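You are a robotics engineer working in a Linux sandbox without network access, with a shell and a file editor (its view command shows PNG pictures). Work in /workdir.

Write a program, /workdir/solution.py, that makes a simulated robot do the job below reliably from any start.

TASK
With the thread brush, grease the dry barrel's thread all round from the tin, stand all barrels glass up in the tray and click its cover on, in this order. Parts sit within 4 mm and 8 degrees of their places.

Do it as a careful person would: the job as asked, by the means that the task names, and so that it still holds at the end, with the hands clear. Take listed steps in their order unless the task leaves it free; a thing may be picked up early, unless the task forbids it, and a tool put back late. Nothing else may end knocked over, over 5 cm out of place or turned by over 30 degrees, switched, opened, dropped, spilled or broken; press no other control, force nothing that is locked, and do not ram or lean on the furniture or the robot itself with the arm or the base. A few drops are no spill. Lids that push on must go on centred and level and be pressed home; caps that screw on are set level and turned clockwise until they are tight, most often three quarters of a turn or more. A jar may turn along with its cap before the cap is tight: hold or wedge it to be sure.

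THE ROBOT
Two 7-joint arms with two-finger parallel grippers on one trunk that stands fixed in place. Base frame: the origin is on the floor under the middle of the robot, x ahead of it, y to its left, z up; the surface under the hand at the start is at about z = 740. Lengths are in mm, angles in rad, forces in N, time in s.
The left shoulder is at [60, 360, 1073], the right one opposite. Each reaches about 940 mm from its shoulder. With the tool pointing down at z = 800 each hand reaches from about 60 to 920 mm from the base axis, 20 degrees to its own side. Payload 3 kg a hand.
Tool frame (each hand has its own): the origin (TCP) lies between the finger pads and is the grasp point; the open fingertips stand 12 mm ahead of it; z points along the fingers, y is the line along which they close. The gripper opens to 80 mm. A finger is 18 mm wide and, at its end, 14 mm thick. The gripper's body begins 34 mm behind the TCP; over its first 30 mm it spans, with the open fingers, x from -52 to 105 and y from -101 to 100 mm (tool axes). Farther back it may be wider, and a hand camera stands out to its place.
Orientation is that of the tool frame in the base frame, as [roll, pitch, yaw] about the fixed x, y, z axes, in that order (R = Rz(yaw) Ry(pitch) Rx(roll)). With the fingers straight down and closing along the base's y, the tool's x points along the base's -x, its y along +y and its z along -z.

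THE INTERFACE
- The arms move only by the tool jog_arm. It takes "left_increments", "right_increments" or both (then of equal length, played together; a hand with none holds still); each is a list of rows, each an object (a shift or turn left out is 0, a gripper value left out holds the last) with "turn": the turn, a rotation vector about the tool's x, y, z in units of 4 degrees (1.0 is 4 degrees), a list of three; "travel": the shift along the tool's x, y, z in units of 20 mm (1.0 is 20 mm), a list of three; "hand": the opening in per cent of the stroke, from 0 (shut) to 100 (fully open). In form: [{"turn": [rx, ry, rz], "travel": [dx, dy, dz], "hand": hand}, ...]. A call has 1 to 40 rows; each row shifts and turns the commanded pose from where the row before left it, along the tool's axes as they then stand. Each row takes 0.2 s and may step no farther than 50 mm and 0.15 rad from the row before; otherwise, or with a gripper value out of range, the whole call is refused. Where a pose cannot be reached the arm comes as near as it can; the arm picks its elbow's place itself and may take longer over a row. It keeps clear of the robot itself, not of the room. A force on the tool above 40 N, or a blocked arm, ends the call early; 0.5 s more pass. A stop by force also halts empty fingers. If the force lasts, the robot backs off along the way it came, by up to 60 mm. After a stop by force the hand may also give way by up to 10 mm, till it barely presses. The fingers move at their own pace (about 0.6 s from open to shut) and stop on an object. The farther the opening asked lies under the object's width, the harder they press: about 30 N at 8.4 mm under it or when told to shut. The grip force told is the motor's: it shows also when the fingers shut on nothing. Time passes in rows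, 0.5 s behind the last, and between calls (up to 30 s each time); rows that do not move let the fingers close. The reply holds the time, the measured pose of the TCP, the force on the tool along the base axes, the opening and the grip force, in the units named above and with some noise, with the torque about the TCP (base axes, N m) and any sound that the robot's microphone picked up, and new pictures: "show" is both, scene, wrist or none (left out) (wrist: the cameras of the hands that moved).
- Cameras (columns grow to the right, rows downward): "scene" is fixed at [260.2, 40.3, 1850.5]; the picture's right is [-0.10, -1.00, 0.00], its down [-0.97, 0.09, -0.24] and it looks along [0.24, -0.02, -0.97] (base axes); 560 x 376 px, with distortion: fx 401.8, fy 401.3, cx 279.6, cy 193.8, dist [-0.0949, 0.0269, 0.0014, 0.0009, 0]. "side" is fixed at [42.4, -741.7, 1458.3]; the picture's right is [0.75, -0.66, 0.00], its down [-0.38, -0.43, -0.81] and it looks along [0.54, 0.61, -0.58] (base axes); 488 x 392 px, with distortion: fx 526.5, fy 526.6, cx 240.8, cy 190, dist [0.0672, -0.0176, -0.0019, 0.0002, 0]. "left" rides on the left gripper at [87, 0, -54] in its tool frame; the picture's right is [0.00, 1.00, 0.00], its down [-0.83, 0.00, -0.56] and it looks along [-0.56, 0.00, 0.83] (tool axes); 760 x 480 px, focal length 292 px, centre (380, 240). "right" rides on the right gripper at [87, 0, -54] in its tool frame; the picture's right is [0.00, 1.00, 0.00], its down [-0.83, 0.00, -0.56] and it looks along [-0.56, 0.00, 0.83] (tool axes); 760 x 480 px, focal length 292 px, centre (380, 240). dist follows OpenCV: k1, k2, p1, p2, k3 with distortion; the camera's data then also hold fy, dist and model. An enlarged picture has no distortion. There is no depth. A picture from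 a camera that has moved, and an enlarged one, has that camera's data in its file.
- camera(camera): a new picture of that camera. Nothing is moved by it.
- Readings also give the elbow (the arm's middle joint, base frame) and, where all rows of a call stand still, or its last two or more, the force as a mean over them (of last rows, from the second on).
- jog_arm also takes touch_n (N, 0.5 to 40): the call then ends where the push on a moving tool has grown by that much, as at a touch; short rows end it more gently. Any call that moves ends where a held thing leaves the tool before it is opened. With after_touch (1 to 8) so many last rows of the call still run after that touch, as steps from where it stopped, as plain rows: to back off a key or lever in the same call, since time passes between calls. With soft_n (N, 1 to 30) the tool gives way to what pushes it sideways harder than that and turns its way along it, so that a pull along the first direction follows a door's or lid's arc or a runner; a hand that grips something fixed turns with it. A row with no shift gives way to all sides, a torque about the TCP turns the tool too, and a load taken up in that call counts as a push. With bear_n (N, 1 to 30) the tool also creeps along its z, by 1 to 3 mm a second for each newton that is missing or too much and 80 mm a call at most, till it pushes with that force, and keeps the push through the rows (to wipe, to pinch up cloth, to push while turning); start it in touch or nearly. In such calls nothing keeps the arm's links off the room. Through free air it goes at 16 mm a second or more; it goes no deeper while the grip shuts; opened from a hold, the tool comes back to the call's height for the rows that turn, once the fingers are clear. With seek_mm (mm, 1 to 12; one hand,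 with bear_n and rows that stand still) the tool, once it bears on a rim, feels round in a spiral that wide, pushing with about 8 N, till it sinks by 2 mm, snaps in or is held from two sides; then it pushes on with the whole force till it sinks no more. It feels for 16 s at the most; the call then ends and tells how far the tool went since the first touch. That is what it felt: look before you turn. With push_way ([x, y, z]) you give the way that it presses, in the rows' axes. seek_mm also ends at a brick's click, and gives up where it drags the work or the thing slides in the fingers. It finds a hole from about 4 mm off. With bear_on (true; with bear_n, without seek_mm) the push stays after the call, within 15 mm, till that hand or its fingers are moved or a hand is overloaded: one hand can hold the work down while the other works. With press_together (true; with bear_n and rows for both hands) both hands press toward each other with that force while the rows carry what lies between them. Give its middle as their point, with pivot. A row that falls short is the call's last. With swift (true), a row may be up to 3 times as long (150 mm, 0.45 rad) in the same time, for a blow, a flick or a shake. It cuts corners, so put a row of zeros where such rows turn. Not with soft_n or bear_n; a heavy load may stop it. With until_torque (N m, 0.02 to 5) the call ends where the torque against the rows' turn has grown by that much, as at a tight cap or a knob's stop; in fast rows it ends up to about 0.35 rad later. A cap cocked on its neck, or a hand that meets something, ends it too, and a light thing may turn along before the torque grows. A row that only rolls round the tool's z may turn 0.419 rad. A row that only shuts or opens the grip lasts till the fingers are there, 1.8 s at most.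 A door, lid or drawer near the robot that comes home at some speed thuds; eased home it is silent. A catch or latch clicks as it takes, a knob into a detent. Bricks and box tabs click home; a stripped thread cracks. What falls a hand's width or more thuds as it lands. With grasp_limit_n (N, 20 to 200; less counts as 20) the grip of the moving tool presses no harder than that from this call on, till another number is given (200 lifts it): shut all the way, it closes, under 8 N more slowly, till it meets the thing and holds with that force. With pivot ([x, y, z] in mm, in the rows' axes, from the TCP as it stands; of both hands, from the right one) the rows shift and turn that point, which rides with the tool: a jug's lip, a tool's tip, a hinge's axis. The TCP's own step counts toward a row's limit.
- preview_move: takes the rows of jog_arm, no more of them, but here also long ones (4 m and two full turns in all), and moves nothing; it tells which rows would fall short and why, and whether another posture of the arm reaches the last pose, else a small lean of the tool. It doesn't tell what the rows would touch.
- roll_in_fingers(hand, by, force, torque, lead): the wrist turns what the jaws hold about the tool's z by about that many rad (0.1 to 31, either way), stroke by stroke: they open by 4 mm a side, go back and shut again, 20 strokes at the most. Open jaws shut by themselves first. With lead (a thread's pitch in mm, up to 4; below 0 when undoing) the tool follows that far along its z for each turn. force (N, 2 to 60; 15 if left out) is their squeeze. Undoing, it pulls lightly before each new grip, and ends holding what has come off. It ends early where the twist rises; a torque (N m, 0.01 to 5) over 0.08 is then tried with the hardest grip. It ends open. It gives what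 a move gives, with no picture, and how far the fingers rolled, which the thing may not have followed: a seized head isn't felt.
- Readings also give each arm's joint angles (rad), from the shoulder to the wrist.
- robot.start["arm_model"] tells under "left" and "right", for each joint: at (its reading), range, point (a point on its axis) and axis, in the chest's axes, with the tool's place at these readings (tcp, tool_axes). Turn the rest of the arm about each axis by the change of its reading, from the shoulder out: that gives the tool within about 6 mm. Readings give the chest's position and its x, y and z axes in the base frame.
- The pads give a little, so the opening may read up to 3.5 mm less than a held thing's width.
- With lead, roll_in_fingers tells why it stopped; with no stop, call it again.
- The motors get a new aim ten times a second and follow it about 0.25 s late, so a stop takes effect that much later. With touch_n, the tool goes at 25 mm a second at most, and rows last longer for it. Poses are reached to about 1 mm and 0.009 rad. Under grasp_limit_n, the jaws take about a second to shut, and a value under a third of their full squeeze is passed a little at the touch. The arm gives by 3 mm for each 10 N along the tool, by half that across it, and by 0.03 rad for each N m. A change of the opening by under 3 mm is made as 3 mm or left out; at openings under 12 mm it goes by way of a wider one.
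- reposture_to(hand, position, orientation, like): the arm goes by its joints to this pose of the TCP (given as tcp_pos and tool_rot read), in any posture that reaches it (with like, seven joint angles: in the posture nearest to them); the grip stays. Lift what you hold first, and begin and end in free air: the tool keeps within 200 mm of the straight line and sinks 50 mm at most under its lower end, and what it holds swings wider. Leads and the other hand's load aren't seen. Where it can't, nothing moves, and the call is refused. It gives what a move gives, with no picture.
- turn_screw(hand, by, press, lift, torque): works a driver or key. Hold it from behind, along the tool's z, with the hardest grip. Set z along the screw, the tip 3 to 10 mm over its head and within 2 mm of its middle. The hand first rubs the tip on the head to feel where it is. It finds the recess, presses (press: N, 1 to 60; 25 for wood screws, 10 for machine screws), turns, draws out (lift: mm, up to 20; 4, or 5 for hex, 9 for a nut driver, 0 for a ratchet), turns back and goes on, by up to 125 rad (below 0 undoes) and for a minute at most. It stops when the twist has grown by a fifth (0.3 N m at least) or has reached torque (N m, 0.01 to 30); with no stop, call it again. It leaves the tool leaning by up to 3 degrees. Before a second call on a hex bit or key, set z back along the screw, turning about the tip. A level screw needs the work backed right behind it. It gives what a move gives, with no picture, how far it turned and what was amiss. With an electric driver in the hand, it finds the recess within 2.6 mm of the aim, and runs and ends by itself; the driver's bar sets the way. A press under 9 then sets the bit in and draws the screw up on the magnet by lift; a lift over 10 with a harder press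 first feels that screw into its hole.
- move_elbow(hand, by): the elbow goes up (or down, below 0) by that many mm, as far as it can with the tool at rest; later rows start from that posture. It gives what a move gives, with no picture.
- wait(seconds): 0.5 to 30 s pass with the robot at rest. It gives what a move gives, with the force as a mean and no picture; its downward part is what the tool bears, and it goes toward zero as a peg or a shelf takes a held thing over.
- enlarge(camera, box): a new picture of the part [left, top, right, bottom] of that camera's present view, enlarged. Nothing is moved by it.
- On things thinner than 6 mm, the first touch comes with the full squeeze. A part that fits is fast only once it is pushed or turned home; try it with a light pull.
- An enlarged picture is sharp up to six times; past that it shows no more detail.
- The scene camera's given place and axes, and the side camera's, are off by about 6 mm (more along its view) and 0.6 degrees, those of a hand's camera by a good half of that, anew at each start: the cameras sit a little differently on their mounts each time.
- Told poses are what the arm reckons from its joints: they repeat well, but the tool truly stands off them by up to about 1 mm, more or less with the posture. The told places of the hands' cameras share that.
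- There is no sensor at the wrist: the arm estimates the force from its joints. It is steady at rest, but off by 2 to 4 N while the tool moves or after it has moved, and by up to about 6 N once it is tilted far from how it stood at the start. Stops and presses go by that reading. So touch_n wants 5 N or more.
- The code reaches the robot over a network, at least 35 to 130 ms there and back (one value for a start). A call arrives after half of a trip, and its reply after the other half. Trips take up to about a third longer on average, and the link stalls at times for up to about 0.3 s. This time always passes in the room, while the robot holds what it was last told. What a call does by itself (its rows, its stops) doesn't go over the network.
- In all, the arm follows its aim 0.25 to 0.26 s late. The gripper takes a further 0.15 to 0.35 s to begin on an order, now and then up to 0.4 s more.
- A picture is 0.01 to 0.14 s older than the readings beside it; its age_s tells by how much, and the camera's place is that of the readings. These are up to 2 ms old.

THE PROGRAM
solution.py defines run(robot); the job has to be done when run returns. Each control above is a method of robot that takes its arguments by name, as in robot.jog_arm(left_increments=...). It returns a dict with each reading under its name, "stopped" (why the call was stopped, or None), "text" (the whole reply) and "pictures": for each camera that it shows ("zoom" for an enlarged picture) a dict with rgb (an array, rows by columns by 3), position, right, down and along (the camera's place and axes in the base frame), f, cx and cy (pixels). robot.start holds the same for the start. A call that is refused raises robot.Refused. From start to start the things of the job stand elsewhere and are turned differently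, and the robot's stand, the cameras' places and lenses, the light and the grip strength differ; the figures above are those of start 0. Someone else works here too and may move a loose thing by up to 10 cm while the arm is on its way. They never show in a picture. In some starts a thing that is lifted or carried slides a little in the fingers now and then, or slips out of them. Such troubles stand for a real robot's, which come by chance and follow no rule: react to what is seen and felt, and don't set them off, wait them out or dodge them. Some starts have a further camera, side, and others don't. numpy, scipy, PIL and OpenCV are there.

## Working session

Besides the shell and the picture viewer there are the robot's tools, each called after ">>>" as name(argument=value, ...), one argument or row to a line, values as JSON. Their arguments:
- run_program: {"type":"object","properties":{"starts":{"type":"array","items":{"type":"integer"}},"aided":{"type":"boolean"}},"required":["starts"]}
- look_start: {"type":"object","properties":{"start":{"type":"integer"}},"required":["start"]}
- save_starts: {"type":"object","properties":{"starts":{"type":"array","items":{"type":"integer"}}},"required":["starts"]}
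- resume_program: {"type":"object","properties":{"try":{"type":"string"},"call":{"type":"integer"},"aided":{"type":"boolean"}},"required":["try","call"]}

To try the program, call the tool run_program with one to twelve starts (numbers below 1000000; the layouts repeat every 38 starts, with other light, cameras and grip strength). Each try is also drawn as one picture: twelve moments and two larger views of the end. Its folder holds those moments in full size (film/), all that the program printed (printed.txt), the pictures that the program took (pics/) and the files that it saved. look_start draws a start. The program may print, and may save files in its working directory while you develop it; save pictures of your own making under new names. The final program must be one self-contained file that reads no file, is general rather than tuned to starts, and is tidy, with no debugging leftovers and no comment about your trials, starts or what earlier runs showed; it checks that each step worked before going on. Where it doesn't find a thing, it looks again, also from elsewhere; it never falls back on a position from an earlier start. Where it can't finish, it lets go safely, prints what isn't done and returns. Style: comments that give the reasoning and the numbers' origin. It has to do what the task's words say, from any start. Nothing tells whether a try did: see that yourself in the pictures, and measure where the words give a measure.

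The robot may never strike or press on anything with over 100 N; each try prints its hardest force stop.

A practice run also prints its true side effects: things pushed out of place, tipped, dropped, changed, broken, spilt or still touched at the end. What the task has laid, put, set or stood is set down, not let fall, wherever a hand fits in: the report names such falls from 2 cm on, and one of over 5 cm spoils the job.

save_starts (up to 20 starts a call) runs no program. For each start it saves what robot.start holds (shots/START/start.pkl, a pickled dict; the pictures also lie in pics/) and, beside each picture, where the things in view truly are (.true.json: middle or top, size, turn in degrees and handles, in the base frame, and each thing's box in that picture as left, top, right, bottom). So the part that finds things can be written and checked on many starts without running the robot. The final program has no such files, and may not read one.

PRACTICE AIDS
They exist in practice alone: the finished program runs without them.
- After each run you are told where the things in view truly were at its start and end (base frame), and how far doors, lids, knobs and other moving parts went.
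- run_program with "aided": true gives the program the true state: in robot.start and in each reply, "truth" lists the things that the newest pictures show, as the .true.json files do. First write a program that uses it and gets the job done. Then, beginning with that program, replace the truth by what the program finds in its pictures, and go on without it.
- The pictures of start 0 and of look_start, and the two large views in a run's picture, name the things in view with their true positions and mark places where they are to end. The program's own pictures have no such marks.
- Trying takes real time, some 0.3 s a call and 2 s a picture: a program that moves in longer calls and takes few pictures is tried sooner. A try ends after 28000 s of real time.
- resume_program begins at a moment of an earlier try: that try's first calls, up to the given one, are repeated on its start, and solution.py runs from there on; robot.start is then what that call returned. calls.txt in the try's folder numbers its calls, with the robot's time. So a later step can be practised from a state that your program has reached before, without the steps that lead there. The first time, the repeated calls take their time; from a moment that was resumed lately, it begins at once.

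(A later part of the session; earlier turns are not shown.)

```bash
cd /workdir && sed -n 420,900p solution.py
```

```text
# --------------------------------------------------------------------------
# Finding things: a rough search in the maps from above, then a fit of the outline
# --------------------------------------------------------------------------
class Outline:
    """Edges found in a picture within some mm of the expected outline of a convex thing."""

    def __init__(self, view, points, kind, reach_mm):
        u = view.pixels(points)
        self.view = view
        self.scale = view.f / np.linalg.norm(points.mean(0) - view.told_place)
        corners = cv2.convexHull(u.astype(np.float32), returnPoints=False)[:, 0]
        loop = np.r_[corners, corners[0]]
        run = np.r_[0, np.cumsum(np.linalg.norm(np.diff(u[loop], axis=0), axis=1))]
        at = np.linspace(0, run[-1], int(np.clip(run[-1] / 3, 16, 90)), endpoint=False)
        leg = np.searchsorted(run, at, side='right') - 1
        first, second = loop[leg], loop[leg + 1]
        share = ((at - run[leg]) / np.diff(run)[leg])[:, None]
        middle = view.pixels(points[first] * (1 - share) + points[second] * share)
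        normal = unit((u[second] - u[first])[:, ::-1] * [1, -1])
        normal *= np.sign(np.sum((middle - u.mean(0)) * normal, 1, keepdims=True))

        # The edge is where the map falls most steeply going outward, over a span that outlasts blur.
        span = max(1.5, view.f / 400)
        steps = np.arange(-1, 1.001, 0.05) * max(reach_mm * self.scale, 2.0)
        along = middle[:, None] + steps[:, None] * normal[:, None]
        fall = view.read(kind, along - span * normal[:, None]) - view.read(kind, along + span * normal[:, None])
        seen = ~np.isnan(fall).any(1)
        fall = np.nan_to_num(fall)
        best = fall.argmax(1)
        peak = fall.max(1)
        near = np.abs(steps - steps[best][:, None]) <= span + steps[1] - steps[0]
        weight = np.maximum(fall - 0.7 * peak[:, None], 0) * near + 1e-9
        offset = np.sum(weight * steps, 1) / weight.sum(1)
        good = seen & (peak > 0.25) & (best > 0) & (best < len(steps) - 1)
        self.count, self.seen = len(at), seen.sum()
        self.first, self.second, self.share, self.normal = first[good], second[good], share[good], normal[good]
        self.found = (middle + offset[:, None] * normal)[good]

    def misses(self, points):
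        """How many pixels the found edges lie outside this outline."""
        u = self.view.pixels(points[self.first] * (1 - self.share) + points[self.second] * self.share)
        return np.sum((self.found - u) * self.normal, 1)


def fit(outlines_of, start, slack, kind='thing', reaches=(6, 3, 1.5)):
    """Adjust numbers so that outlines lie on the edges; outlines_of(numbers) lists (view, points).

    slack is how far each number may plausibly be from its start. One more unknown takes up what
    blur and sharpening add to every outline. Edges are sought within a shrinking reach, and those
    far off count for little. Also returns the share of the outline that is confirmed."""
    start, slack = np.r_[start, 0.0], np.r_[slack, 0.3]
    x = start.copy()
    for reach in reaches:
        found = [Outline(view, points, kind, reach) for view, points in outlines_of(x[:-1])]

        def misses(x):
            return np.concatenate([o.misses(points) - x[-1] for o, (_, points) in zip(found, outlines_of(x[:-1]))])
        tolerance = np.concatenate([np.full(len(o.found), max(0.4, o.scale * reach / 8)) for o in found])

        def cost(x):
            r = misses(x) / tolerance
            return np.r_[np.sign(r) * np.sqrt(np.log1p(r * r)), (x - start) / slack]
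        x = least_squares(cost, x, x_scale=slack, max_nfev=12).x
    close = np.concatenate([np.full(len(o.found), max(1.0, 0.7 * o.scale)) for o in found])
    whole = max(sum(o.seen for o in found), 0.5 * sum(o.count for o in found))
    return x[:-1], np.sum(np.abs(misses(x)) < close) / whole


class Thing:
    """A thing that lies flat: place is the middle of its underside."""

    def __init__(self, shape, place, yaw=0.0, kind='thing'):
        self.shape, self.place, self.yaw, self.kind = shape, np.array(place, float), yaw, kind

    def at(self, points):
        return placed(np.atleast_2d(points), self.place, self.yaw)

    def own(self, points):
        """Points of the room in the thing's own frame."""
        d = np.asarray(points) - self.place
        c, s = np.cos(self.yaw), np.sin(self.yaw)
        return np.stack([c * d[..., 0] + s * d[..., 1], c * d[..., 1] - s * d[..., 0], d[..., 2]], -1)

    def distance(self, points, half=None, height=None):
        """Distance of points from the box round the thing, below 0 inside it."""
        half = self.shape[:, :2].max(0) if half is None else half
        d = self.own(points)
        d = np.concatenate([np.abs(d[..., :2]) - half, d[..., 2:] - (height or self.shape[:, 2].max())], -1)
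        return np.linalg.norm(np.maximum(d, 0), axis=-1) + np.minimum(d.max(-1), 0)

    def points(self):
        return self.at(self.shape)

    def varied(self, x):
        return Thing(self.shape, self.place + [x[0], x[1], 0], self.yaw + x[2], self.kind)

    def refine(self, views):
        """Fit place and yaw; they are kept only if half the outline is confirmed."""
        x, confirmed = fit(lambda x: [(view, self.varied(x).points()) for view in views], [0, 0, 0], [8, 8, 0.1],
                           self.kind, (10, 5, 3, 1.5))
        if confirmed > 0.5:
            self.place, self.yaw = self.place + [x[0], x[1], 0], self.yaw + x[2]
        return confirmed > 0.5

    def is_in_place(self, views, trust=0.0):
        """A rough check for views that show only a part, or an edge in shadow.

        The place moves toward what they show by the share given as trust."""
        seen = self.varied([0, 0, 0])
        if seen.refine(views) and apart(seen.points(), self.points()).max() > 8:
            return False
        self.place, self.yaw = self.place + trust * (seen.place - self.place), self.yaw + trust * (seen.yaw - self.yaw)
        x, y, z = self.shape.max(0) - [12, 12, 0]
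        top = self.at(lattice(np.linspace(-x, x, 12), np.linspace(-y, y, 6), [z]))
        return mean(ramp(np.concatenate([view.sample(self.kind, top) for view in views]), 0.4, 0.6), 0, 1.0) > 0.9


def frame_of(axis):
    """Axes whose third is the given one."""
    x = unit(np.cross([0.31, 0.57, 0.76], axis))
    return np.stack([x, np.cross(axis, x), axis], -1)


class Rod:
    """A round thing: place is its middle.

    grips tells where along its axis it may be taken when it doesn't stand, the best place first."""
    kind = 'thing'

    def __init__(self, shape, place, axis, grips):
        self.shape, self.place, self.axis, self.grips = shape, np.array(place, float), np.array(axis, float), grips

    @property
    def upright(self):
        return self.axis[2] > 0.9

    def at(self, along):
        return self.place + np.multiply.outer(along, self.axis)

    def points(self):
        return self.shape @ frame_of(self.axis).T + self.place

    def distance(self, points):
        radius, _, half = self.shape.max(0)
        along = (points - self.place) @ self.axis
        d = np.stack([np.linalg.norm(points - self.at(along), axis=-1) - radius, np.abs(along) - half], -1)
        return np.linalg.norm(np.maximum(d, 0), axis=-1) + np.minimum(d.max(-1), 0)


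class Barrel(Rod):
    """Its axis points from the foot to the glass; staged means that the robot has set it down here."""

    def __init__(self, place, axis, grips=(10, 4, -2)):
        super().__init__(BARREL, place, axis, grips)
        self.dry = self.staged = False

    def varied(self, x):
        return Barrel(self.place + [x[0], x[1], 0], placed(self.axis[None], np.zeros(3), x[2])[0])

    def glass_at(self, views, radius):
        return mean([mean(view.sample('glass', self.place + ring(radius, BARREL_HEIGHT / 2))) for view in views])

    def is_reversed(self, views):
        """The glass is 21 mm wide and the lens in the foot 13; lying, the thread is nearer the foot."""
        if self.upright:
            return self.glass_at(views, 8.5) < 0.5 * self.glass_at(views, 3)
        return greasiness(views, self.place, -self.axis) > greasiness(views, self.place, self.axis)

    def refine(self, views):
        """Fit the place if enough of the outline stands out; returns whether a barrel is there."""
        x, confirmed = fit(lambda x: [(v, self.varied(x).points()) for v in views], [0, 0, 0], [5, 5, 0.2], 'dim')
        new = self.varied(x)
        before, after = (barrel_likeness(views, barrel.place, barrel.axis) for barrel in (self, new))
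        if confirmed > 0.55 or confirmed > 0.1 and after > max(0.45, before - 0.1):
            self.place, self.axis = new.place, new.axis
            return True
        # Before the black tray it has no outline at all, and only its glass shows that it is there.
        return before > 0.45 or self.upright and self.glass_at(views, 8) - self.glass_at(views, 13.5) > 0.4


def side_points(view, place, axis, heights, angles=(-0.7, 0, 0.7)):
    """Points on the side of barrels that faces the camera, how squarely it is seen, and its two directions."""
    sight = unit(view.told_place - place)
    facing = sight - axis * np.sum(sight * axis, -1, keepdims=True)
    front = unit(facing)
    across = np.cross(axis, front)
    points = [place + h * axis + BARREL_RADIUS * (front * np.cos(a) + across * np.sin(a))
              for h in heights for a in angles]
    return np.array(points), np.linalg.norm(facing, axis=-1), front, across


def greasiness(views, place, axis):
    """How yellow the thread is: a greased one is tan, a dry one black. Near, square views count most."""
    total = weight = 1e-9
    for view in views:
        points, square, _, _ = side_points(view, place, axis, (-9, -6, -3))
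        value = mean(view.sample('yellow', points))
        if not np.isnan(value):
            w = 1e5 * ramp(square, 0.35, 0.6) / np.sum((view.told_place - place) ** 2)
            total, weight = total + w * value, weight + w
    return total / weight


def thinnest_coat(views, foot):
    """How yellow the barest patch of the thread is in side views, as a share of a full coat.

    A full coat has about 17 % less blue than green. The barrel may have slid in the fingers,
    so the thread is taken to be at the height where the yellow is."""
    def patches(lift):
        heights, angles = lift + np.arange(0, 5, 0.25), np.linspace(-0.15, 0.15, 7)
        return [1 - mean(view.sample('blue', side_points(view, foot, UP, row + heights, angle + angles)[0]), 0, 1.0)
                for view in views for row in (6.5, 13.5) for angle in (-0.48, -0.16, 0.16, 0.48)]
    yellow = max((patches(lift) for lift in range(-9, 5)), key=np.mean)
    return min(yellow) / max(np.median(yellow), 0.13)


def find_slide(views, points):
    """How far a held barrel, its points given in the tool frame, has slid out along the fingers."""
    for view in views:
        view.hidden[:] = 0
    x, _ = fit(lambda x: [(v, to_room(v.q, points + x)) for v in views], [0, 0, 0], [2, 1, 5], 'dim', (8, 5, 3, 1.5))
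    return x[2]


def barrel_likeness(views, place, axis, explained=None):
    """0 to 1 for barrels in these poses: filled outline, dark collar, glass, free ground all round.

    explained holds, for each view, the pixels that belong to other barrels."""
    scores, weights = [], []
    for i, view in enumerate(views):
        def seen(kind, points, otherwise=np.nan):
            return mean(view.sample(kind, np.array(points), explained and explained[i]), 0, otherwise)
        collar, square, front, across = side_points(view, place, axis, (7, 13))
        thread = side_points(view, place, axis, (-10, -3))[0]
        sight = unit(view.told_place - place)
        end_on = np.sum(sight * axis, -1)
        face = [place + 18 * axis + 5.5 * d for d in (front, -front, across, -across)]
        lengthwise = np.cross(across, sight)
        lengthwise = lengthwise * (18 * square + BARREL_RADIUS * np.abs(end_on) + 5)[..., None]
        around = [place + h * axis + s * 17 * across for h in (-11, 0, 11) for s in (-1, 1)]
        around += [place + s * lengthwise + t * 4 * across for s in (-1, 1) for t in (-1, 1)]
        inside = view.sample('thing', np.array([*collar, *thread, *face]), explained and explained[i])
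        dark = 1 - ramp(square, 0.2, 0.5) * (1 - seen('dark', collar, 0.5))
        glass = ramp(seen('glass', face, 0.3), 0.1, 0.6)
        # A dark background is forgiven as far as glass or a greased thread tell a barrel from it.
        telling = np.maximum(glass * ramp(end_on, 0.2, 0.5), seen('yellow', thread, 0) * ramp(square, 0.3, 0.6))
        free = 1 - 0.7 * seen('dark', around, 0.5) - 0.3 * seen('thing', around, 0.5) + 0.3 * telling
        glass = 1 - ramp(end_on, 0.2, 0.5) * (1 - glass)
        scores.append(mean(inside) ** 2 * (0.2 + 0.8 * dark) * (0.2 + 0.8 * glass) * ramp(free, 0.3, 0.9))
        nearness = 300 / np.linalg.norm(view.told_place - place, axis=-1)
        weights.append(np.mean(~np.isnan(inside), 0) ** 2 * nearness ** 2)
    return np.nansum(np.multiply(scores, weights), 0) / (np.sum(weights, 0) + 0.02)


def find_mat(views):
    """The mat as a Thing, or None if there is no pink patch of at least 200 mm by 200."""
    mask = (mean(from_above(views, 'mat', MAT), 0, 0.0) > 0.6).astype(np.uint8)
    count, labels, stats, _ = cv2.connectedComponentsWithStats(mask)
    if count < 2 or stats[1:, 4].max() * CELL ** 2 < 40000:
        return None
    points = GRID[labels == 1 + stats[1:, 4].argmax()][:, :2].astype(np.float32)
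    middle, size, angle = cv2.minAreaRect(points)
    return Thing(rounded(size[0] + CELL, size[1] + CELL, 0.1, 12), (*middle, BENCH), np.radians(angle))


def ground_under(mat, place):
    return np.where(mat.distance(np.asarray(place) * [1, 1, 0]) < 4, MAT, BENCH)


def footprints(views, mat):
    """Where the ground is covered in every view: things stand there, rather than just hide it."""
    ground = GRID + (ground_under(mat, GRID) + 1)[..., None] * UP
    return np.nan_to_num(np.fmin.reduce([view.sample('thing', ground) for view in views]), nan=0.4)


def search(shape, kind, mat, inside, outside, yaws=np.arange(0, np.pi, 0.07)):
    """Places for a flat thing, the likeliest first: one map high within its outline, the other round it."""
    inside, outside = (image[::2, ::2].astype(np.float32) for image in (inside, outside))
    half = int(np.linalg.norm(shape[:, :2], axis=1).max() / (2 * CELL)) + 6
    scores = []
    for yaw in yaws:
        kernel = np.zeros((2 * half + 1,) * 2, np.uint8)
        corners = placed(shape, np.zeros(3), yaw)[:, 1::-1] / (2 * CELL) + half
        cv2.fillConvexPoly(kernel, cv2.convexHull(np.round(corners).astype(np.int32)), 1)
        border = cv2.dilate(kernel, np.ones((9, 9))) - cv2.dilate(kernel, np.ones((3, 3)))
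        scores.append(cv2.filter2D(inside, -1, kernel / kernel.sum(), borderType=cv2.BORDER_CONSTANT)
                      * cv2.filter2D(outside, -1, border / border.sum(), borderType=cv2.BORDER_CONSTANT))
    scores, spots = np.array(scores), GRID[::2, ::2]
    for _ in range(6):
        k, i, j = np.unravel_index(scores.argmax(), scores.shape)
        if scores[k, i, j] > 0.3:
            yield Thing(shape, spots[i, j] + UP * ground_under(mat, spots[i, j]), yaws[k], kind)
        scores[:, apart(spots, spots[i, j]) < 50] = 0


def tray_places(views, mat):
    dark, thing = (mean(from_above(views, kind, MAT + TRAY_HEIGHT), 0, 0.4) for kind in ('dark', 'thing'))
    return search(TRAY, 'thing', mat, dark, 1 - thing)


def tin_places(views, mat):
    pale = mean(from_above(views, 'pale', MAT + GREASE_LEVEL), 0, 0.4)
    return search(TIN, 'pale', mat, pale, 1 - pale, [0.0])


def cover_places(views, mat):
    covered = ramp(footprints(views, mat), 0.1, 0.4)
    return search(COVER, 'film', mat, covered * (1 - mean(from_above(views, 'dark', MAT), 0, 0.4)), 1 - covered)


def first_confirmed(candidates, views):
    return next((thing for thing in candidates if thing.refine(views)), None)


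def find_barrels(views, mat, taken, count):
    """Up to so many barrels, standing or lying, outside the cells marked as taken; the best first."""
    ground = ground_under(mat, GRID)
    filled = mean([view.sample('thing', GRID + (ground + 14)[..., None] * UP) for view in views])
    open_cells = (cv2.blur(np.nan_to_num(filled).astype(np.float32), (5, 5)) > 0.7) & ~taken
    spots, floor = GRID[open_cells], ground[open_cells]
    coarse = np.all(spots[:, :2] % (2 * CELL) == 0, axis=1)
    places = [spots + (floor + 18)[:, None] * UP]
    axis = [np.tile(UP, (len(spots), 1))]
    for angle in np.arange(16) * np.pi / 8:
        places.append((spots + (floor + BARREL_RADIUS)[:, None] * UP)[coarse])
        axis.append(np.tile(heading(angle), (coarse.sum(), 1)))
    places, axis = np.vstack(places), np.vstack(axis)

    # What one barrel explains in the pictures is no evidence for another.
    explained = [np.zeros(view.shape, np.uint8) for view in views]
    barrels = []
    while len(places) and len(barrels) < count:
        # Standing is favoured a little, since a lying barrel has 16 headings to match by chance.
        score = barrel_likeness(views, places, axis, explained) * (0.88 + 0.12 * axis[:, 2])
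        best = score.argmax()
        if score[best] < 0.55:
            break
        barrel = Barrel(places[best], axis[best])
        if barrel.is_reversed(views):
            barrel.axis = -barrel.axis
        barrel.refine(views)
        barrels.append(barrel)
        for view, mask in zip(views, explained):
            view.paint(mask, barrel.points(), 1.5)
        keep = (score > 0.4) & (apart(places, barrel.place) > 22)
        places, axis = places[keep], axis[keep]
    return barrels


def stray_likeness(views, place, axis, floor):
    """Like barrel_likeness, on the black tray: only a greased thread and an upturned glass stand out there."""
    totals, weights = 0.0, 0.7
    for view in views:
        thread, square, front, across = side_points(view, place, axis, (-11.5, -8, -3, 0.5), (-1.2, -0.5, 0, 0.5, 1.2))
        border = [*side_points(view, place, axis, (-15.5, 4, 8))[0],
                  *(place + h * axis + s * 14.5 * across for h in (-11, -5.5, 0) for s in (-1, 1))]
        face = [place + 18 * axis + 7.5 * d for d in (front, -front, across, -across)]
        thread, border, face = (np.where(np.array(points)[..., 2] > floor, view.sample(kind, np.array(points)), np.nan)
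                                for kind, points in (('yellow', thread), ('yellow', border), ('glass', face)))
        weight = np.array([ramp(square, 0.3, 0.7) * np.mean(~np.isnan(thread), 0),
                           ramp(axis[:, 2], 0.9, 1) * np.mean(~np.isnan(face), 0)])
        totals += weight * [mean(thread, 0, 0.0) - mean(border, 0, 0.3), mean(face, 0, 0.0) / 2]
        weights += weight
    return np.sum(totals / weights, 0)


def find_stray(views, tray, filled):
    """A barrel that has fallen onto the tray, or None: it stands or lies on top, or leans in a pocket."""
    ways = np.array([heading(k * np.pi / 8) for k in range(16)])
    spots = tray.at(lattice(np.arange(-93, 94, 3), np.arange(-48, 49, 3), [TRAY_HEIGHT]))
    tries = [(spots + 18 * UP, UP)] + [(spots + BARREL_RADIUS * UP, way) for way in ways]
    tries += [(tray.at(POCKETS[~filled]) + 26.5 * UP + 7 * way, way * np.sin(tilt) + UP * np.cos(tilt))
              for way in ways for tilt in (0.5, 0.8, 1.1, 2.1, 2.4)]
    places, axis = np.vstack([p for p, _ in tries]), np.vstack([np.tile(a, (len(p), 1)) for p, a in tries])
    best = stray_likeness(views, places, axis, spots[0, 2]).argmax()
    places = places[best] + lattice(np.arange(-3, 3.1), np.arange(-3, 3.1), [0])
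    scores = stray_likeness(views, places, np.tile(axis[best], (len(places), 1)), spots[0, 2])
    # One that leans is taken by its upper end. Which way one lies can't be told, so its thread is taken.
    grips = np.sign(axis[best, 2]) * np.array([10, 4]) if axis[best, 2] else (-5, 1)
    return Barrel(places[scores.argmax()], axis[best], grips) if scores.max() > 0.25 else None


def glass_in_pockets(views, tray):
    """For each pocket, how much of a glass shows where a seated barrel's top would be."""
    face = np.vstack([ring(3, BARREL_HEIGHT, 6), ring(7, BARREL_HEIGHT, 12)])
    seen = np.array([mean(view.sample('glass', tray.at(POCKETS)[:, None] + face), 1) for view in views])
    return np.ma.median(np.ma.masked_invalid(seen), 0).filled(0)


def calibrate(arm, views, things):
    """Find how this hand's camera sits on its mount from how things shift between its views.

    The slack is what the robot's description gives: a good 3 mm and 0.3 degrees."""
    def outlines_of(x):
        arm.mount_error = x[:6]
        shapes = [thing.varied(change).points() for thing, change in zip(things, x[6:].reshape(-1, 3))]
        return [(view, points) for view in views if view.arm is arm for points in shapes]
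    slack = np.r_[3, 3, 5, 0.4, 0.4, 0.4, np.tile([4, 4, 0.05], len(things))]
    x, _ = fit(outlines_of, np.r_[arm.mount_error, np.zeros(3 * len(things))], slack, reaches=(9, 6, 3, 1.5))
    arm.mount_error = x[:6]


class Backdrop:
    """The leaflet and whatever else stands behind the mat.

    The leaflet leans back by 27 degrees; 25 are allowed for."""
    LEAN = 0.44

    def __init__(self, views, mat, others):
        behind = (GRID[..., 0] > mat.place[0]) & (mat.distance(GRID) > 0)
        for thing in others:
            behind &= thing.distance(GRID) > 15
        solid = ((footprints(views, mat) > 0.5) & behind).astype(np.uint8)
        # Whatever is no wider than a barrel does not belong to it.
        solid = np.maximum.accumulate(cv2.morphologyEx(solid, cv2.MORPH_OPEN, np.ones((7, 23))), 0)
        self.gaps = cv2.distanceTransform(1 - solid, cv2.DIST_L2, 5).clip(0, 500) * CELL - 3

    def distance(self, points):
        foot = points[..., :2] - np.maximum(points[..., 2:] - BENCH, 0) * [np.tan(self.LEAN), 0]
        index = np.moveaxis((foot - GRID[0, 0, :2]) / CELL, -1, 0)
        return map_coordinates(self.gaps, index, order=1, mode='nearest') * np.cos(self.LEAN)


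def brush_match(views, lines, parts):
    """0 to 1: how well the brush's colours stand out along lines, each two points with the tip last."""
    back, tip = lines[..., :1, :], lines[..., 1:, :]
    way, scores = unit(tip - back), []
    for kind, first, last in parts:
        behind, across, _ = lattice(np.arange(first - 6, last + 6, 2) + 0.5, np.arange(-7.5, 8), [0]).T
        inside = (behind > first) & (behind < last) & (np.abs(across) < 4)
        for view in views:
            flat = unit(np.cross(way, tip - view.told_place))
            seen = view.sample(kind, tip - behind[:, None] * way + across[:, None] * flat)
            scores.append(mean(seen[..., inside], -1) - mean(seen[..., ~inside], -1))
    return np.nansum(scores, 0) / np.maximum(np.sum(~np.isnan(scores), 0), len(parts))


def brush_frame(line):
    """Rows: along the brush, sideways and upward."""
    way = unit(line[1] - line[0])
    side = unit(np.cross(way, UP))
    return np.array([way, side, np.cross(side, way)])


def fit_brush(views, lines, parts, slack):
    """The best of the lines, adjusted till it fits the pictures; None if it doesn't.

    slack is how far each of the two points may plausibly move along the brush, sideways and upward."""
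    line, slack = lines[brush_match(views, lines, parts).argmax()], np.ravel(slack)
    moves = np.eye(6)[slack > 0].reshape(-1, 2, 3) @ brush_frame(line)

    def cost(x):
        return 0.03 * np.sum((x / slack[slack > 0]) ** 2) - brush_match(views, line + np.tensordot(x, moves, 1), parts)
    simplex = 2 * np.eye(len(moves) + 1, len(moves), -1)
    options = {'initial_simplex': simplex, 'xatol': 0.1, 'fatol': 0.01}
    best = minimize(cost, simplex[0], method='Nelder-Mead', options=options)
    return line + np.tensordot(best.x, moves, 1) if -best.fun > 0.3 else None


class Brush(Rod):
    """Its axis points to the tuft. The grips keep the fingers off the posts of the rest."""

    def __init__(self, place, axis):
        super().__init__(BRUSH, place, axis, (-15, 5, -35, 25, -78, 71, -88, 80))
        self.yaw, self.ends = np.arctan2(axis[1], axis[0]), self.at([-BRUSH_HALF, BRUSH_HALF])

    @staticmethod
    def fitted(views, lines, slack):
        line = fit_brush(views, lines, (TUFT, RED, WHITE), slack)
        if line is None:
            return None
        way = unit(line[1] - line[0])
        return Brush(line[1] - BRUSH_HALF * way, way)

    def seen_in(self, view):
        """The brush as one view shows it, if it is still about here; heights can't be told, and stay."""
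        shifts = lattice(np.arange(-9, 10, 3), np.arange(-6, 7, 3), [0]) @ brush_frame(self.ends)
        return Brush.fitted([view], self.ends + shifts[:, None], [[0, 30, 0], [30, 30, 0]])


def find_brush(views):
```

```bash
cd /workdir && sed -n 900,1330p solution.py
```

```text
def find_brush(views):
    """The brush, level or propped up on something, or None. The search begins at the red of its handle."""
    lines = []
    for z in np.arange(BENCH + 4, MAT + 45, 6):
        red = mean(from_above(views, 'red', z), 0, 0.0)
        count, labels, stats, _ = cv2.connectedComponentsWithStats((red > 0.25).astype(np.uint8))
        for k in np.flatnonzero(stats[1:, 4] > 30) + 1:
            spots, weights = GRID[labels == k], red[labels == k]
            spread, ways = np.linalg.eigh(np.cov(spots[:, :2].T, aweights=weights))
            width, length = np.sqrt(12 * spread)
            if 35 < length < 75 and width < 20:  # the band is 57 mm by 9
                middle, half = np.average(spots, 0, weights) + z * UP, (RED[1] + RED[2]) / 2
                lines += [middle + np.outer([half - 2 * BRUSH_HALF, half], unit([*(sign * ways[:, 1]), slope]))
                          for sign in (-1, 1) for slope in np.arange(-0.4, 0.41, 0.1)]
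    return Brush.fitted(views, np.array(lines), [[0, 30, 30], [30, 30, 30]]) if lines else None


def find_held_brush(views, line):
    """Where a held brush truly runs, as its points at the grip and at the tip; None if it is not seen."""
    shifts = lattice(np.arange(-15, 16, 5), np.arange(-6, 7, 3), np.arange(-60, 61, 2.5)) @ brush_frame(line)
    return fit_brush(views, line + shifts[:, None] * [[0], [1]], (TUFT, RED), [[0, 0, 5], [30, 30, 30]])


# --------------------------------------------------------------------------
# What is where, and which hand takes it how
# --------------------------------------------------------------------------
# Things are carried low: at HOVER a held barrel's foot is 15 mm over the tallest thing, a seated barrel.
HOVER = MAT + 90
TIPS_OVER_FOOT = 23.0  # keeps the fingers 3 mm above the thread and 5 mm above the tray
WIDE, NARROW = 37, 32  # openings round a barrel; the narrow one fits between pockets 45 mm apart
SLIM = 17  # the opening round the brush
PAD = np.array([0.0, 0.0, 4.0])  # the middle of the finger pads
NO_WAY = 100.0  # the cost of a pose that is out of reach or would hit something

# What a hand holds: its outline in the tool frame, the pose that puts it back, the opening that it gives.
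Load = namedtuple('Load', 'thing points back_to width')
# A hand takes a thing in one pose and puts it down in another; result is the thing as it then lies.
Plan = namedtuple('Plan', 'cost arm take put result')


def yaws_along(axis, half_turns):
    """The yaws that head along the axis, or with one half turn against it."""
    return np.arctan2(axis[1], axis[0]) + np.pi * np.arange(half_turns - 2, 3, 2)


class Scene:
    """All that a survey shows. previous is the scene of the survey before it, if there was one."""

    def __init__(self, views, arms, previous):
        self.mat = find_mat(views)
        self.tray = self.mat and next(tray_places(views, self.mat), None)
        if self.tray is None:
            raise Trouble('the tray is not to be seen')
        for arm in arms:
            calibrate(arm, views, [self.tray])
        self.tray.refine(views)
        self.mat = find_mat(views)
        self.filled = glass_in_pockets(views, self.tray) > 0.4
        self.hide_seated(views)
        taken = (self.tray.distance(GRID) < 8) | (self.mat.distance(GRID) > 150)
        taken |= Backdrop(views, self.mat, [self.tray]).distance(GRID) < 4
        taken |= GRID[..., 0] < self.mat.points()[:, 0].min() - 35  # the bench's front edge
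        self.barrels = find_barrels(views, self.mat, taken, np.sum(~self.filled))
        for arm in arms:
            calibrate(arm, views, [self.tray] + [barrel for barrel in self.barrels if barrel.upright])
        if not self.tray.refine(views):
            raise Trouble('the tray is not to be seen')
        for barrel in self.barrels:
            barrel.refine(views)
        self.missing = np.sum(~self.filled) - len(self.barrels)
        self.stray = find_stray(views, self.tray, self.filled) if self.missing else None
        self.tin = first_confirmed(tin_places(views, self.mat), views)
        covers = list(cover_places(views, self.mat))
        self.cover = first_confirmed(covers, views) or next(iter(covers), None)
        self.brush = find_brush(views)
        # What is hidden just now stays an obstacle where it was last seen; it is looked at again before use.
        for name in ('tin', 'cover', 'brush'):
            setattr(self, name, getattr(self, name) or previous and getattr(previous, name))
            if getattr(self, name) is None:
                raise Trouble(f'the {name} is not to be seen')
        home = self.brush_home = previous.brush_home if previous else self.brush
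        self.rest = [Thing(shape, (*home.at(along)[:2], MAT), home.yaw) for shape, along in REST]
        self.backdrop = Backdrop(views, self.mat, [self.tray, self.cover])
        # For each cell, how far the mat round it is bare.
        bare = np.nan_to_num(np.fmax.reduce(from_above(views, 'mat', MAT))) > 0.7
        self.bare = cv2.distanceTransform(bare.astype(np.uint8), cv2.DIST_L2, 5) * CELL

    def seated(self, pocket):
        return Barrel(self.tray.at(POCKETS[pocket])[0] + UP * BARREL_HEIGHT / 2, UP)

    def hide_seated(self, views):
        """Seated barrels stick out over the tray's outline and would draw its fit after them."""
        for view in views:
            for pocket in np.flatnonzero(self.filled):
                view.paint(view.hidden, self.seated(pocket).points(), 2.5)
        return views

    def brush_is_home(self):
        return np.linalg.norm(self.brush.ends - self.brush_home.ends, axis=1).max() < 12

    def things(self):
        seated = [self.seated(pocket) for pocket in np.flatnonzero(self.filled)]
        return [self.tray, self.tin, self.cover, self.brush, *self.rest, *self.barrels, *seated]

    def gaps(self, points, leave_out=()):
        """For each obstacle, its distance from each set of points. Heights are known best, so count double."""
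        gaps = [self.backdrop.distance(points).min(-1)]
        heights = points[..., 2].min(0)
        low = points[:, heights < max(HOVER - 25, heights.min() + 1)]
        gaps.append(2 * np.minimum(self.mat.distance(low), low[..., 2] - BENCH).min(-1))
        return np.array(gaps + [thing.distance(low).min(-1) for thing in self.things()
                                if thing not in leave_out and apart(points[:, 0], thing.place).min() < 260])

    def cost(self, arm, qs, opening, leave_out=()):
        """Near 0 for poses with room all round and well within reach; about 1 for 3 mm of room.

        Under 1.5 mm of room, the error of the survey and of the arm together, a pose is ruled out."""
        ease = np.minimum(arm.ease(qs), arm.ease(at_height(qs, HOVER)))
        cost = np.full(len(qs), NO_WAY)
        fair = ease > -0.6
        if fair.any():
            gaps = self.gaps(to_room(qs[fair], hand_points(opening)), leave_out)
            cost[fair] = np.exp(-3 * ease[fair]) + 4 * np.exp(-gaps.clip(0) / 2.5).sum(0) + NO_WAY * (gaps.min(0) < 1.5)
        for missed in arm.missed:
            cost += 3 * (apart(qs, missed) < 15) * (np.abs(qs[:, 3] - missed[3]) < 0.4)
        return cost + 0.5 * np.abs(qs[:, 4]) + 0.04 * np.abs(qs[:, 3] - arm.bearing(qs) + 0.5 * arm.sign)

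    def route(self, arm, start, goal, load=None):
        """The way between two raised poses: straight if that is easy, else drawn in to turn."""
        def drawn_in(q, radius):
            out = q[:2] - arm.shoulder[:2]
            return pose((*(arm.shoulder[:2] + out * min(1, radius / np.linalg.norm(out))), q[2]), q[3])

        def merit(way):
            qs = np.array(path_through([start, *way], 40, 0.2))
            points = hand_points(WIDE) if load is None else np.vstack([hand_points(WIDE), load.points])
            return min(arm.ease(qs).min(), self.backdrop.distance(to_room(qs, points)).min() / 25, 0.5)
        ways = [[goal]] + [[drawn_in(start, r), drawn_in(goal, r), goal] for r in (740, 660, 580, 500)]
        merits = [merit(way) - 0.02 * i for i, way in enumerate(ways)]
        return ways[int(np.argmax(merits))]

    def viewpoints(self, arm, thing):
        """Three poses that show all of a tray-sized thing, from sides as different as reach allows."""
        qs = np.vstack([pose_for(thing.place, [-back, 0, 190], arm.yaws(thing.place), 0) for back in (50, 100, 150)])
        cost = self.cost(arm, qs, 80) + apart(qs, thing.place) / 100
        off = qs[:, 3] - arm.bearing(thing.place)
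        return [qs[np.argmin(cost + 3 * np.abs(off - side))] for side in (-1.5, 0, 1.5)]

    def spots(self, leave_out, count=8):
        """Bare places on the mat to set a barrel down, roomy ones that both hands reach first."""
        places = GRID[::5, ::5][self.bare[::5, ::5] > 24] + MAT * UP
        room = np.min([thing.distance(places) for thing in self.things() if thing is not leave_out], 0)
        merit = np.minimum(room, 70) - apart(places, (580, 0)) / 6 - 1000 * (room < 30)
        spots = []
        while len(spots) < count and len(merit) and merit.max() > -500:
            spots.append(places[merit.argmax()])
            merit[apart(places, spots[-1]) < 45] = -1000
        return spots

    def work_place(self):
        """Where the left hand holds the barrel for brushing: in easy reach of both arms, a hand's width
        clear of the right one at brush and tin, and over bare mat, where a barrel that slips does no harm."""
        nearest = np.array([540, max(60, self.brush_home.place[1] + 230, self.tin.place[1] + 250), MAT + 108])
        off = GRID - nearest
        merit = np.minimum(self.bare, 40) - apart(GRID, nearest) / 10
        merit[(np.abs(off[..., 0]) > 100) | (off[..., 1] < 0) | (off[..., 1] > 150)] = -NO_WAY
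        return GRID.reshape(-1, 3)[merit.argmax()] + nearest[2] * UP

    def opening(self, rod):
        return SLIM if rod is self.brush else NARROW if rod is self.stray else WIDE

    def grips(self, arm, rod, leans):
        """For each lean and place of grip, the best pose to take a barrel or the brush, as (cost, pose)."""
        if abs(rod.axis[2]) > 0.9:
            ways = [(arm.yaws(rod.place), rod.place, TIPS_OVER_FOOT - BARREL_HEIGHT / 2, 0)]
        else:  # the fingertips go 9.5 mm past the axis, or as far as the ground lets them
            places = rod.at(rod.grips)
            depths = np.maximum(-9.5, ground_under(self.mat, places) + 1.5 - places[:, 2])
            ways = [(yaws_along(rod.axis, k), places[rank], depths[rank], 0.6 * rank)
                    for k in (0, 1) for rank in range(len(places))]
        for lean in leans:
            for yaws, place, tips, extra in ways:
                qs = at_height(pose_for(place, PAD, yaws, lean), place[2] + tips + tip_depth(lean))
                cost = self.cost(arm, qs, self.opening(rod), [rod])
                if cost.min() < NO_WAY:
                    yield cost.min() + extra, qs[cost.argmin()]

    def deliveries(self, arm, rod, take, results, cost=0.0):
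        """Plans to leave a rod, so taken, as one of the results, given as (rod, extra cost)."""
        middle, axis = to_tool(take, rod.place), rod.axis @ axes(take)
        standing = np.arctan2(-axis[0], -axis[2])  # the lean that makes it upright
        for result, extra in results:
            if result.upright:
                yaws, lean = arm.yaws(result.place), standing
            else:
                yaws, lean = yaws_along(result.axis, int(standing < 0)), standing - np.copysign(np.pi / 2, standing)
            if abs(lean) < 1.15:  # any flatter, the hand's body would be on the mat
                qs = pose_for(result.place, middle, yaws, lean)
                there = self.cost(arm, qs, NARROW, [rod])
                if there.min() < NO_WAY:
                    yield Plan(cost + there.min() + extra, arm, take, qs[there.argmin()], result)

    def carries(self, arms, rod, results, step):
        """Such plans for both hands, leaning in steps of so many degrees."""
        return [plan for arm in arms for cost, take in self.grips(arm, rod, np.radians(np.arange(-50, 50, step)))
                for plan in self.deliveries(arm, rod, take, results, cost)]

    def stands(self, barrel):
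        """Standing results on the mat; they cost more than a pocket, since the barrel must be taken again."""
        return [(Barrel(spot + UP * BARREL_HEIGHT / 2, UP), 3 + 0.1 * i) for i, spot in enumerate(self.spots(barrel))]

    def pockets(self, arms):
        """The empty pockets as results: far ones first, and last those that overhang the mat."""
        empty = [self.seated(pocket) for pocket in np.flatnonzero(~self.filled)]
        if self.tray.place[2] == MAT:
            empty = [b for b in empty if self.mat.distance(b.place * [1, 1, 0]) < 0] or empty
        far = np.array([min(apart(b.place, arm.shoulder) for arm in arms) for b in empty])
        return list(zip(empty, (far.max() - far) / 100))

    def layings(self, arms, barrel):
        """Lying results from which it is easy to stand the barrel up; 1.5 mm high, for the fingertips' sake."""
        lying = [Barrel(spot + UP * (BARREL_RADIUS + 1.5), heading(angle))
                 for spot in self.spots(barrel) for angle in np.arange(8) * np.pi / 4]
        results = [(laid, 5 + self.standing_cost(arms, laid)) for laid in lying]
        return sorted(results, key=lambda result: result[1])[:6]

    def stagings(self, arms, barrel):
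        """Plans that make the barrel handier: stand it near the middle, or else lay it so that this can be done."""
        plans = self.carries(arms, barrel, self.stands(barrel), 5)
        if not barrel.upright and min([NO_WAY] + [plan.cost for plan in plans]) > 9:
            plans += self.carries(arms, barrel, self.layings(arms, barrel), 5)
        return plans

    def standing_cost(self, arms, barrel):
        """To stand a barrel up the hand turns by 90 degrees, so it must take it leaning toward the foot."""
        return min([NO_WAY] + [cost for arm in arms for cost, take in self.grips(arm, barrel, (0.52, -0.87))
                               if axes(take)[:, 2] @ barrel.axis < 0])

    def seatings(self, arms, barrel):
        return self.carries(arms, barrel, self.pockets(arms), 10) if barrel.upright else []

    def cover_plans(self, arm):
        """Plans to take the cover across its ridge, as near the middle as reach allows, and set it on the tray."""
        half_turns, home = np.pi * np.arange(-2, 3), self.tray.place + COVER_HOME * UP
        for lean, off in product(np.radians(np.arange(-40, 40, 5)), (0, -10, 10, -20, 20)):
            takes = pose_for(self.cover.at([off, 0, 0])[0], PAD, self.cover.yaw + half_turns, lean)
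            takes = at_height(takes, self.cover.place[2] + COVER[:, 2].max() + 2 + tip_depth(lean))
            for cost, take in zip(self.cost(arm, takes, WIDE, [self.cover]), takes):
                if cost < NO_WAY:
                    puts = pose_for(home, to_tool(take, self.cover.place), self.tray.yaw + half_turns, lean)
                    there = self.cost(arm, puts, WIDE, self.things())
                    if there.min() < NO_WAY:
                        cost += there.min() + abs(off) / 10 + abs(lean)
                        yield Plan(cost, arm, take, puts[there.argmin()], None)


# --------------------------------------------------------------------------
# The job
# --------------------------------------------------------------------------
# The brush is held 140 mm from its tip, the hand leaning 22 degrees: the wrist can then both
# point it steeply into the tin and hold it nearly level.
BRUSH_GRIP, BRUSH_LEAN = -35.0, np.radians(22)
# The left hand rolls between these yaws, a good half turn with its camera turned away from the
# right hand. Brushed from both sides, the thread is then passed all round with some overlap.
ROLL = (0.6, -3.0)
FOOT_UNDER_HAND = TIPS_OVER_FOOT + 12  # the fingertips stand 12 mm ahead of the TCP
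# The tuft covers half of the thread's 15 mm at a time. These heights of its tip over the foot are
# the middles of the two halves, plus 0.7 mm since the brush rises toward its tip.
THREAD_ROWS = (9.5, 17.0)
BARREL_HELD, BRUSH_HELD, COVER_HELD = 23.0, 7.5, 21.5  # what the opening reads: the pads give about 1 mm
HIGH_HOVER = HOVER + 15  # brush and cover are long, and may droop in the fingers
PATIENCE = 14  # fresh starts without any progress; greasing is long, and a barrel may slip often in it


def working_grip(brush):
    return pose(brush.at(BRUSH_GRIP), brush.yaw, BRUSH_LEAN)


class Job:
    """The steps, and what is known of how far they have got."""

    def __init__(self, robot):
        self.robot = robot
        self.left, self.right = self.arms = [Arm(robot, 'left'), Arm(robot, 'right')]
        self.scene = None
        self.greased = self.cover_is_on = self.closed = False
        self.work_place = self.foot = None  # of the left hand and of its barrel while that is brushed
        self.brush_line = None  # the held brush's grip and tip in the tool frame
        self.rows_to_brush, self.coats = list(THREAD_ROWS), 0
        self.dip_depth = 2.5  # shallow, since pushing on the tuft turns the brush in the fingers

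    # ---- moving ----------------------------------------------------------
    def other(self, arm):
        return self.left if arm is self.right else self.right

    def travel(self, arm, goal, **options):
        """Rise clear of everything and go to a raised pose; near the other hand, go straight and don't turn."""
        def stand_off(q):  # each hand reaches about 105 mm from its TCP
            return moved(q, [0, arm.sign * max(0, 240 - apart(q, self.other(arm).q)), 0])
        start = at_height(arm.q, max(arm.q[2], HOVER))
        if arm.q[2] < HOVER - 30:  # in a call of its own, since the arm cuts corners
            arm.move(start, step=15, rest=0)
        way = self.scene.route(arm, stand_off(start), stand_off(goal), arm.load) if self.scene else []
        arm.move(start, stand_off(start), *way, goal, **options)

    def park(self, arm):
        if np.linalg.norm((arm.q - arm.park_pose)[:3]) > 20:
            self.travel(arm, at_height(arm.park_pose, max(HOVER + 60, arm.q[2])), rest=0)
            arm.move(arm.park_pose)
            arm.raise_elbow()

    def first_feasible(self, plans):
        """The cheapest plan that the arm itself says it can follow, the other arm drawn aside."""
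        for plan in sorted(plans, key=lambda plan: plan.cost)[:25]:
            self.park(self.other(plan.arm))
            way = [at_height(plan.arm.q, max(plan.arm.q[2], HOVER))]
            for q in [plan.put] if plan.arm.load else [plan.take, plan.put]:
                way += self.scene.route(plan.arm, way[-1], at_height(q, HOVER)) + [q, at_height(q, HOVER)]
            if plan.arm.can_follow(*way):
                return plan
        raise Trouble('no way to reach it')

    def holds(self, arm):
        return arm.load is not None and abs(arm.width() - arm.load.width) < 2.5

    def check_hold(self, arm):
        if not self.holds(arm):
            raise Trouble(f'the {arm.name} hand has lost its hold')

    def take(self, arm, thing, q, width, hover=HOVER):
        """Go down round the thing, shut the fingers and lift it; width is what they should then read."""
        if not arm.go(q, step=5, touch_n=10):
            # Touching down up to 4 mm early, as on the hole plate, still leaves a good grip.
            if not arm.reply['stopped'] or arm.measured()[2] > q[2] + 4:
                arm.missed.append(q)
                raise Trouble('the fingers did not get all the way down')
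            q = at_height(q, arm.measured()[2] + 1)
            arm.move(q)
        arm.load = Load(thing, to_tool(q, thing.points()), q, width)
        arm.move(opening=0, rest=5)
        self.check_hold(arm)
        arm.move(at_height(q, hover), step=15)
        self.check_hold(arm)

    def lower(self, arm, q):
        """Lower the load by touch to 1.5 mm past its place; returns how far above that it came to rest."""
        if arm.go(at_height(q, q[2] + 24), step=5, rest=0, touch_n=9):
            arm.go(at_height(q, q[2] - 1.5), step=3, touch_n=8)
        return arm.measured()[2] - q[2]

    def release(self, arm):
        """Open just enough to come free, which keeps the fingers off the neighbours, and rise."""
        arm.go(opening=max(arm.load.width + 9, SLIM), rest=4)
        arm.load = None
        arm.move(at_height(arm.q, HOVER), step=15, rest=0)

    def put_back(self, arm):
        if self.holds(arm):
            q = arm.load.back_to
            self.travel(arm, at_height(q, HIGH_HOVER))
            # At the limit of its reach the arm may fall short on the way down; a little nearer it doesn't.
            for nearer in (0, 6, 12):
                if self.lower(arm, moved(q, -nearer * heading(arm.bearing(q)))) < 3 or arm.reply['stopped']:
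                    break
            if arm.load.thing is self.scene.brush:
                self.scene.brush = self.scene.brush_home
        if arm.load:
            self.release(arm)

    def let_go(self, arm):
        """The last resort: set down by touch what is still held, right where it is."""
        if self.holds(arm):
            arm.go(at_height(arm.q, BENCH + tip_depth(arm.q[4])), step=5, touch_n=8)
        if arm.load:
            self.release(arm)

    def clear_hands(self):
        """Put back whatever is held and draw both arms aside."""
        for arm in (self.right, self.left):
            try:
                self.put_back(arm)
            except Trouble:
                self.let_go(arm)
            self.park(arm)

    # ---- looking ---------------------------------------------------------
    def survey(self, shift):
        """Look at the bench from all round with both hands' cameras; shift moves the viewpoints.

        From 240 mm up, a picture takes in most of the mat. The right hand's last stop shows the bench beside it."""
        self.left.move(pose((400 + 2 * shift, 3 * shift, 1060)), opening=80)
        views = [self.left.look()]
        mat = find_mat(views)
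        if mat is None:
            raise Trouble('the mat is not to be seen')
        x, y = mat.place[:2] + [25 - abs(shift), 10 + shift]
        for arm in self.arms:
            s = arm.sign
            stops = [pose((x - 70, y + 100 * s, 990)), pose((x - 40, y + 200 * s, 990), -1.57 * s),
                     pose((x, y + 110 * s, 990), -3.1 * s)]
            for q in stops + [pose((x - 70, y - 380, 990))] * (arm is self.right):
                arm.go(q, opening=80)
                views.append(arm.look())
            arm.move(arm.park_pose)
            arm.raise_elbow()
        old, self.scene = self.scene, Scene(views, self.arms, self.scene)
        barrels = self.scene.barrels
        if self.scene.stray:
            self.lift_off_tray()
            raise Trouble('a barrel had fallen onto the tray')
        if self.scene.missing:
            raise Trouble(f'{self.scene.missing} of the barrels not seen on the bench or in a pocket')
        if not self.greased:
            if self.scene.filled.any():
                self.unseat(self.scene.filled.argmax())
                raise Trouble('a barrel had got into a pocket before the greasing')
            # A partly greased barrel may look finished, so those known as finished are ruled out first.
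            known = [b.place for b in old.barrels if not b.dry] if old and any(b.dry for b in old.barrels) else []
            unknown = [b for b in barrels if all(apart(b.place, place) > 8 for place in known)]
            min(unknown or barrels, key=lambda b: greasiness(views, b.place, b.axis)).dry = True

    def check_tray(self, arm, trust):
        if not self.scene.tray.is_in_place(self.scene.hide_seated([arm.look()]), trust):
            raise Trouble('the tray has been moved')

    # ---- barrels ---------------------------------------------------------
    def take_barrel(self, arm, barrel, q):
        self.travel(arm, at_height(q, HOVER), opening=WIDE)
        seen, views = Barrel(barrel.place, barrel.axis), [arm.look()]
        if not seen.refine(views) or apart(seen.place, barrel.place) > 6:
            arm.missed.append(q)  # if it is there after all, another side will show it better
```

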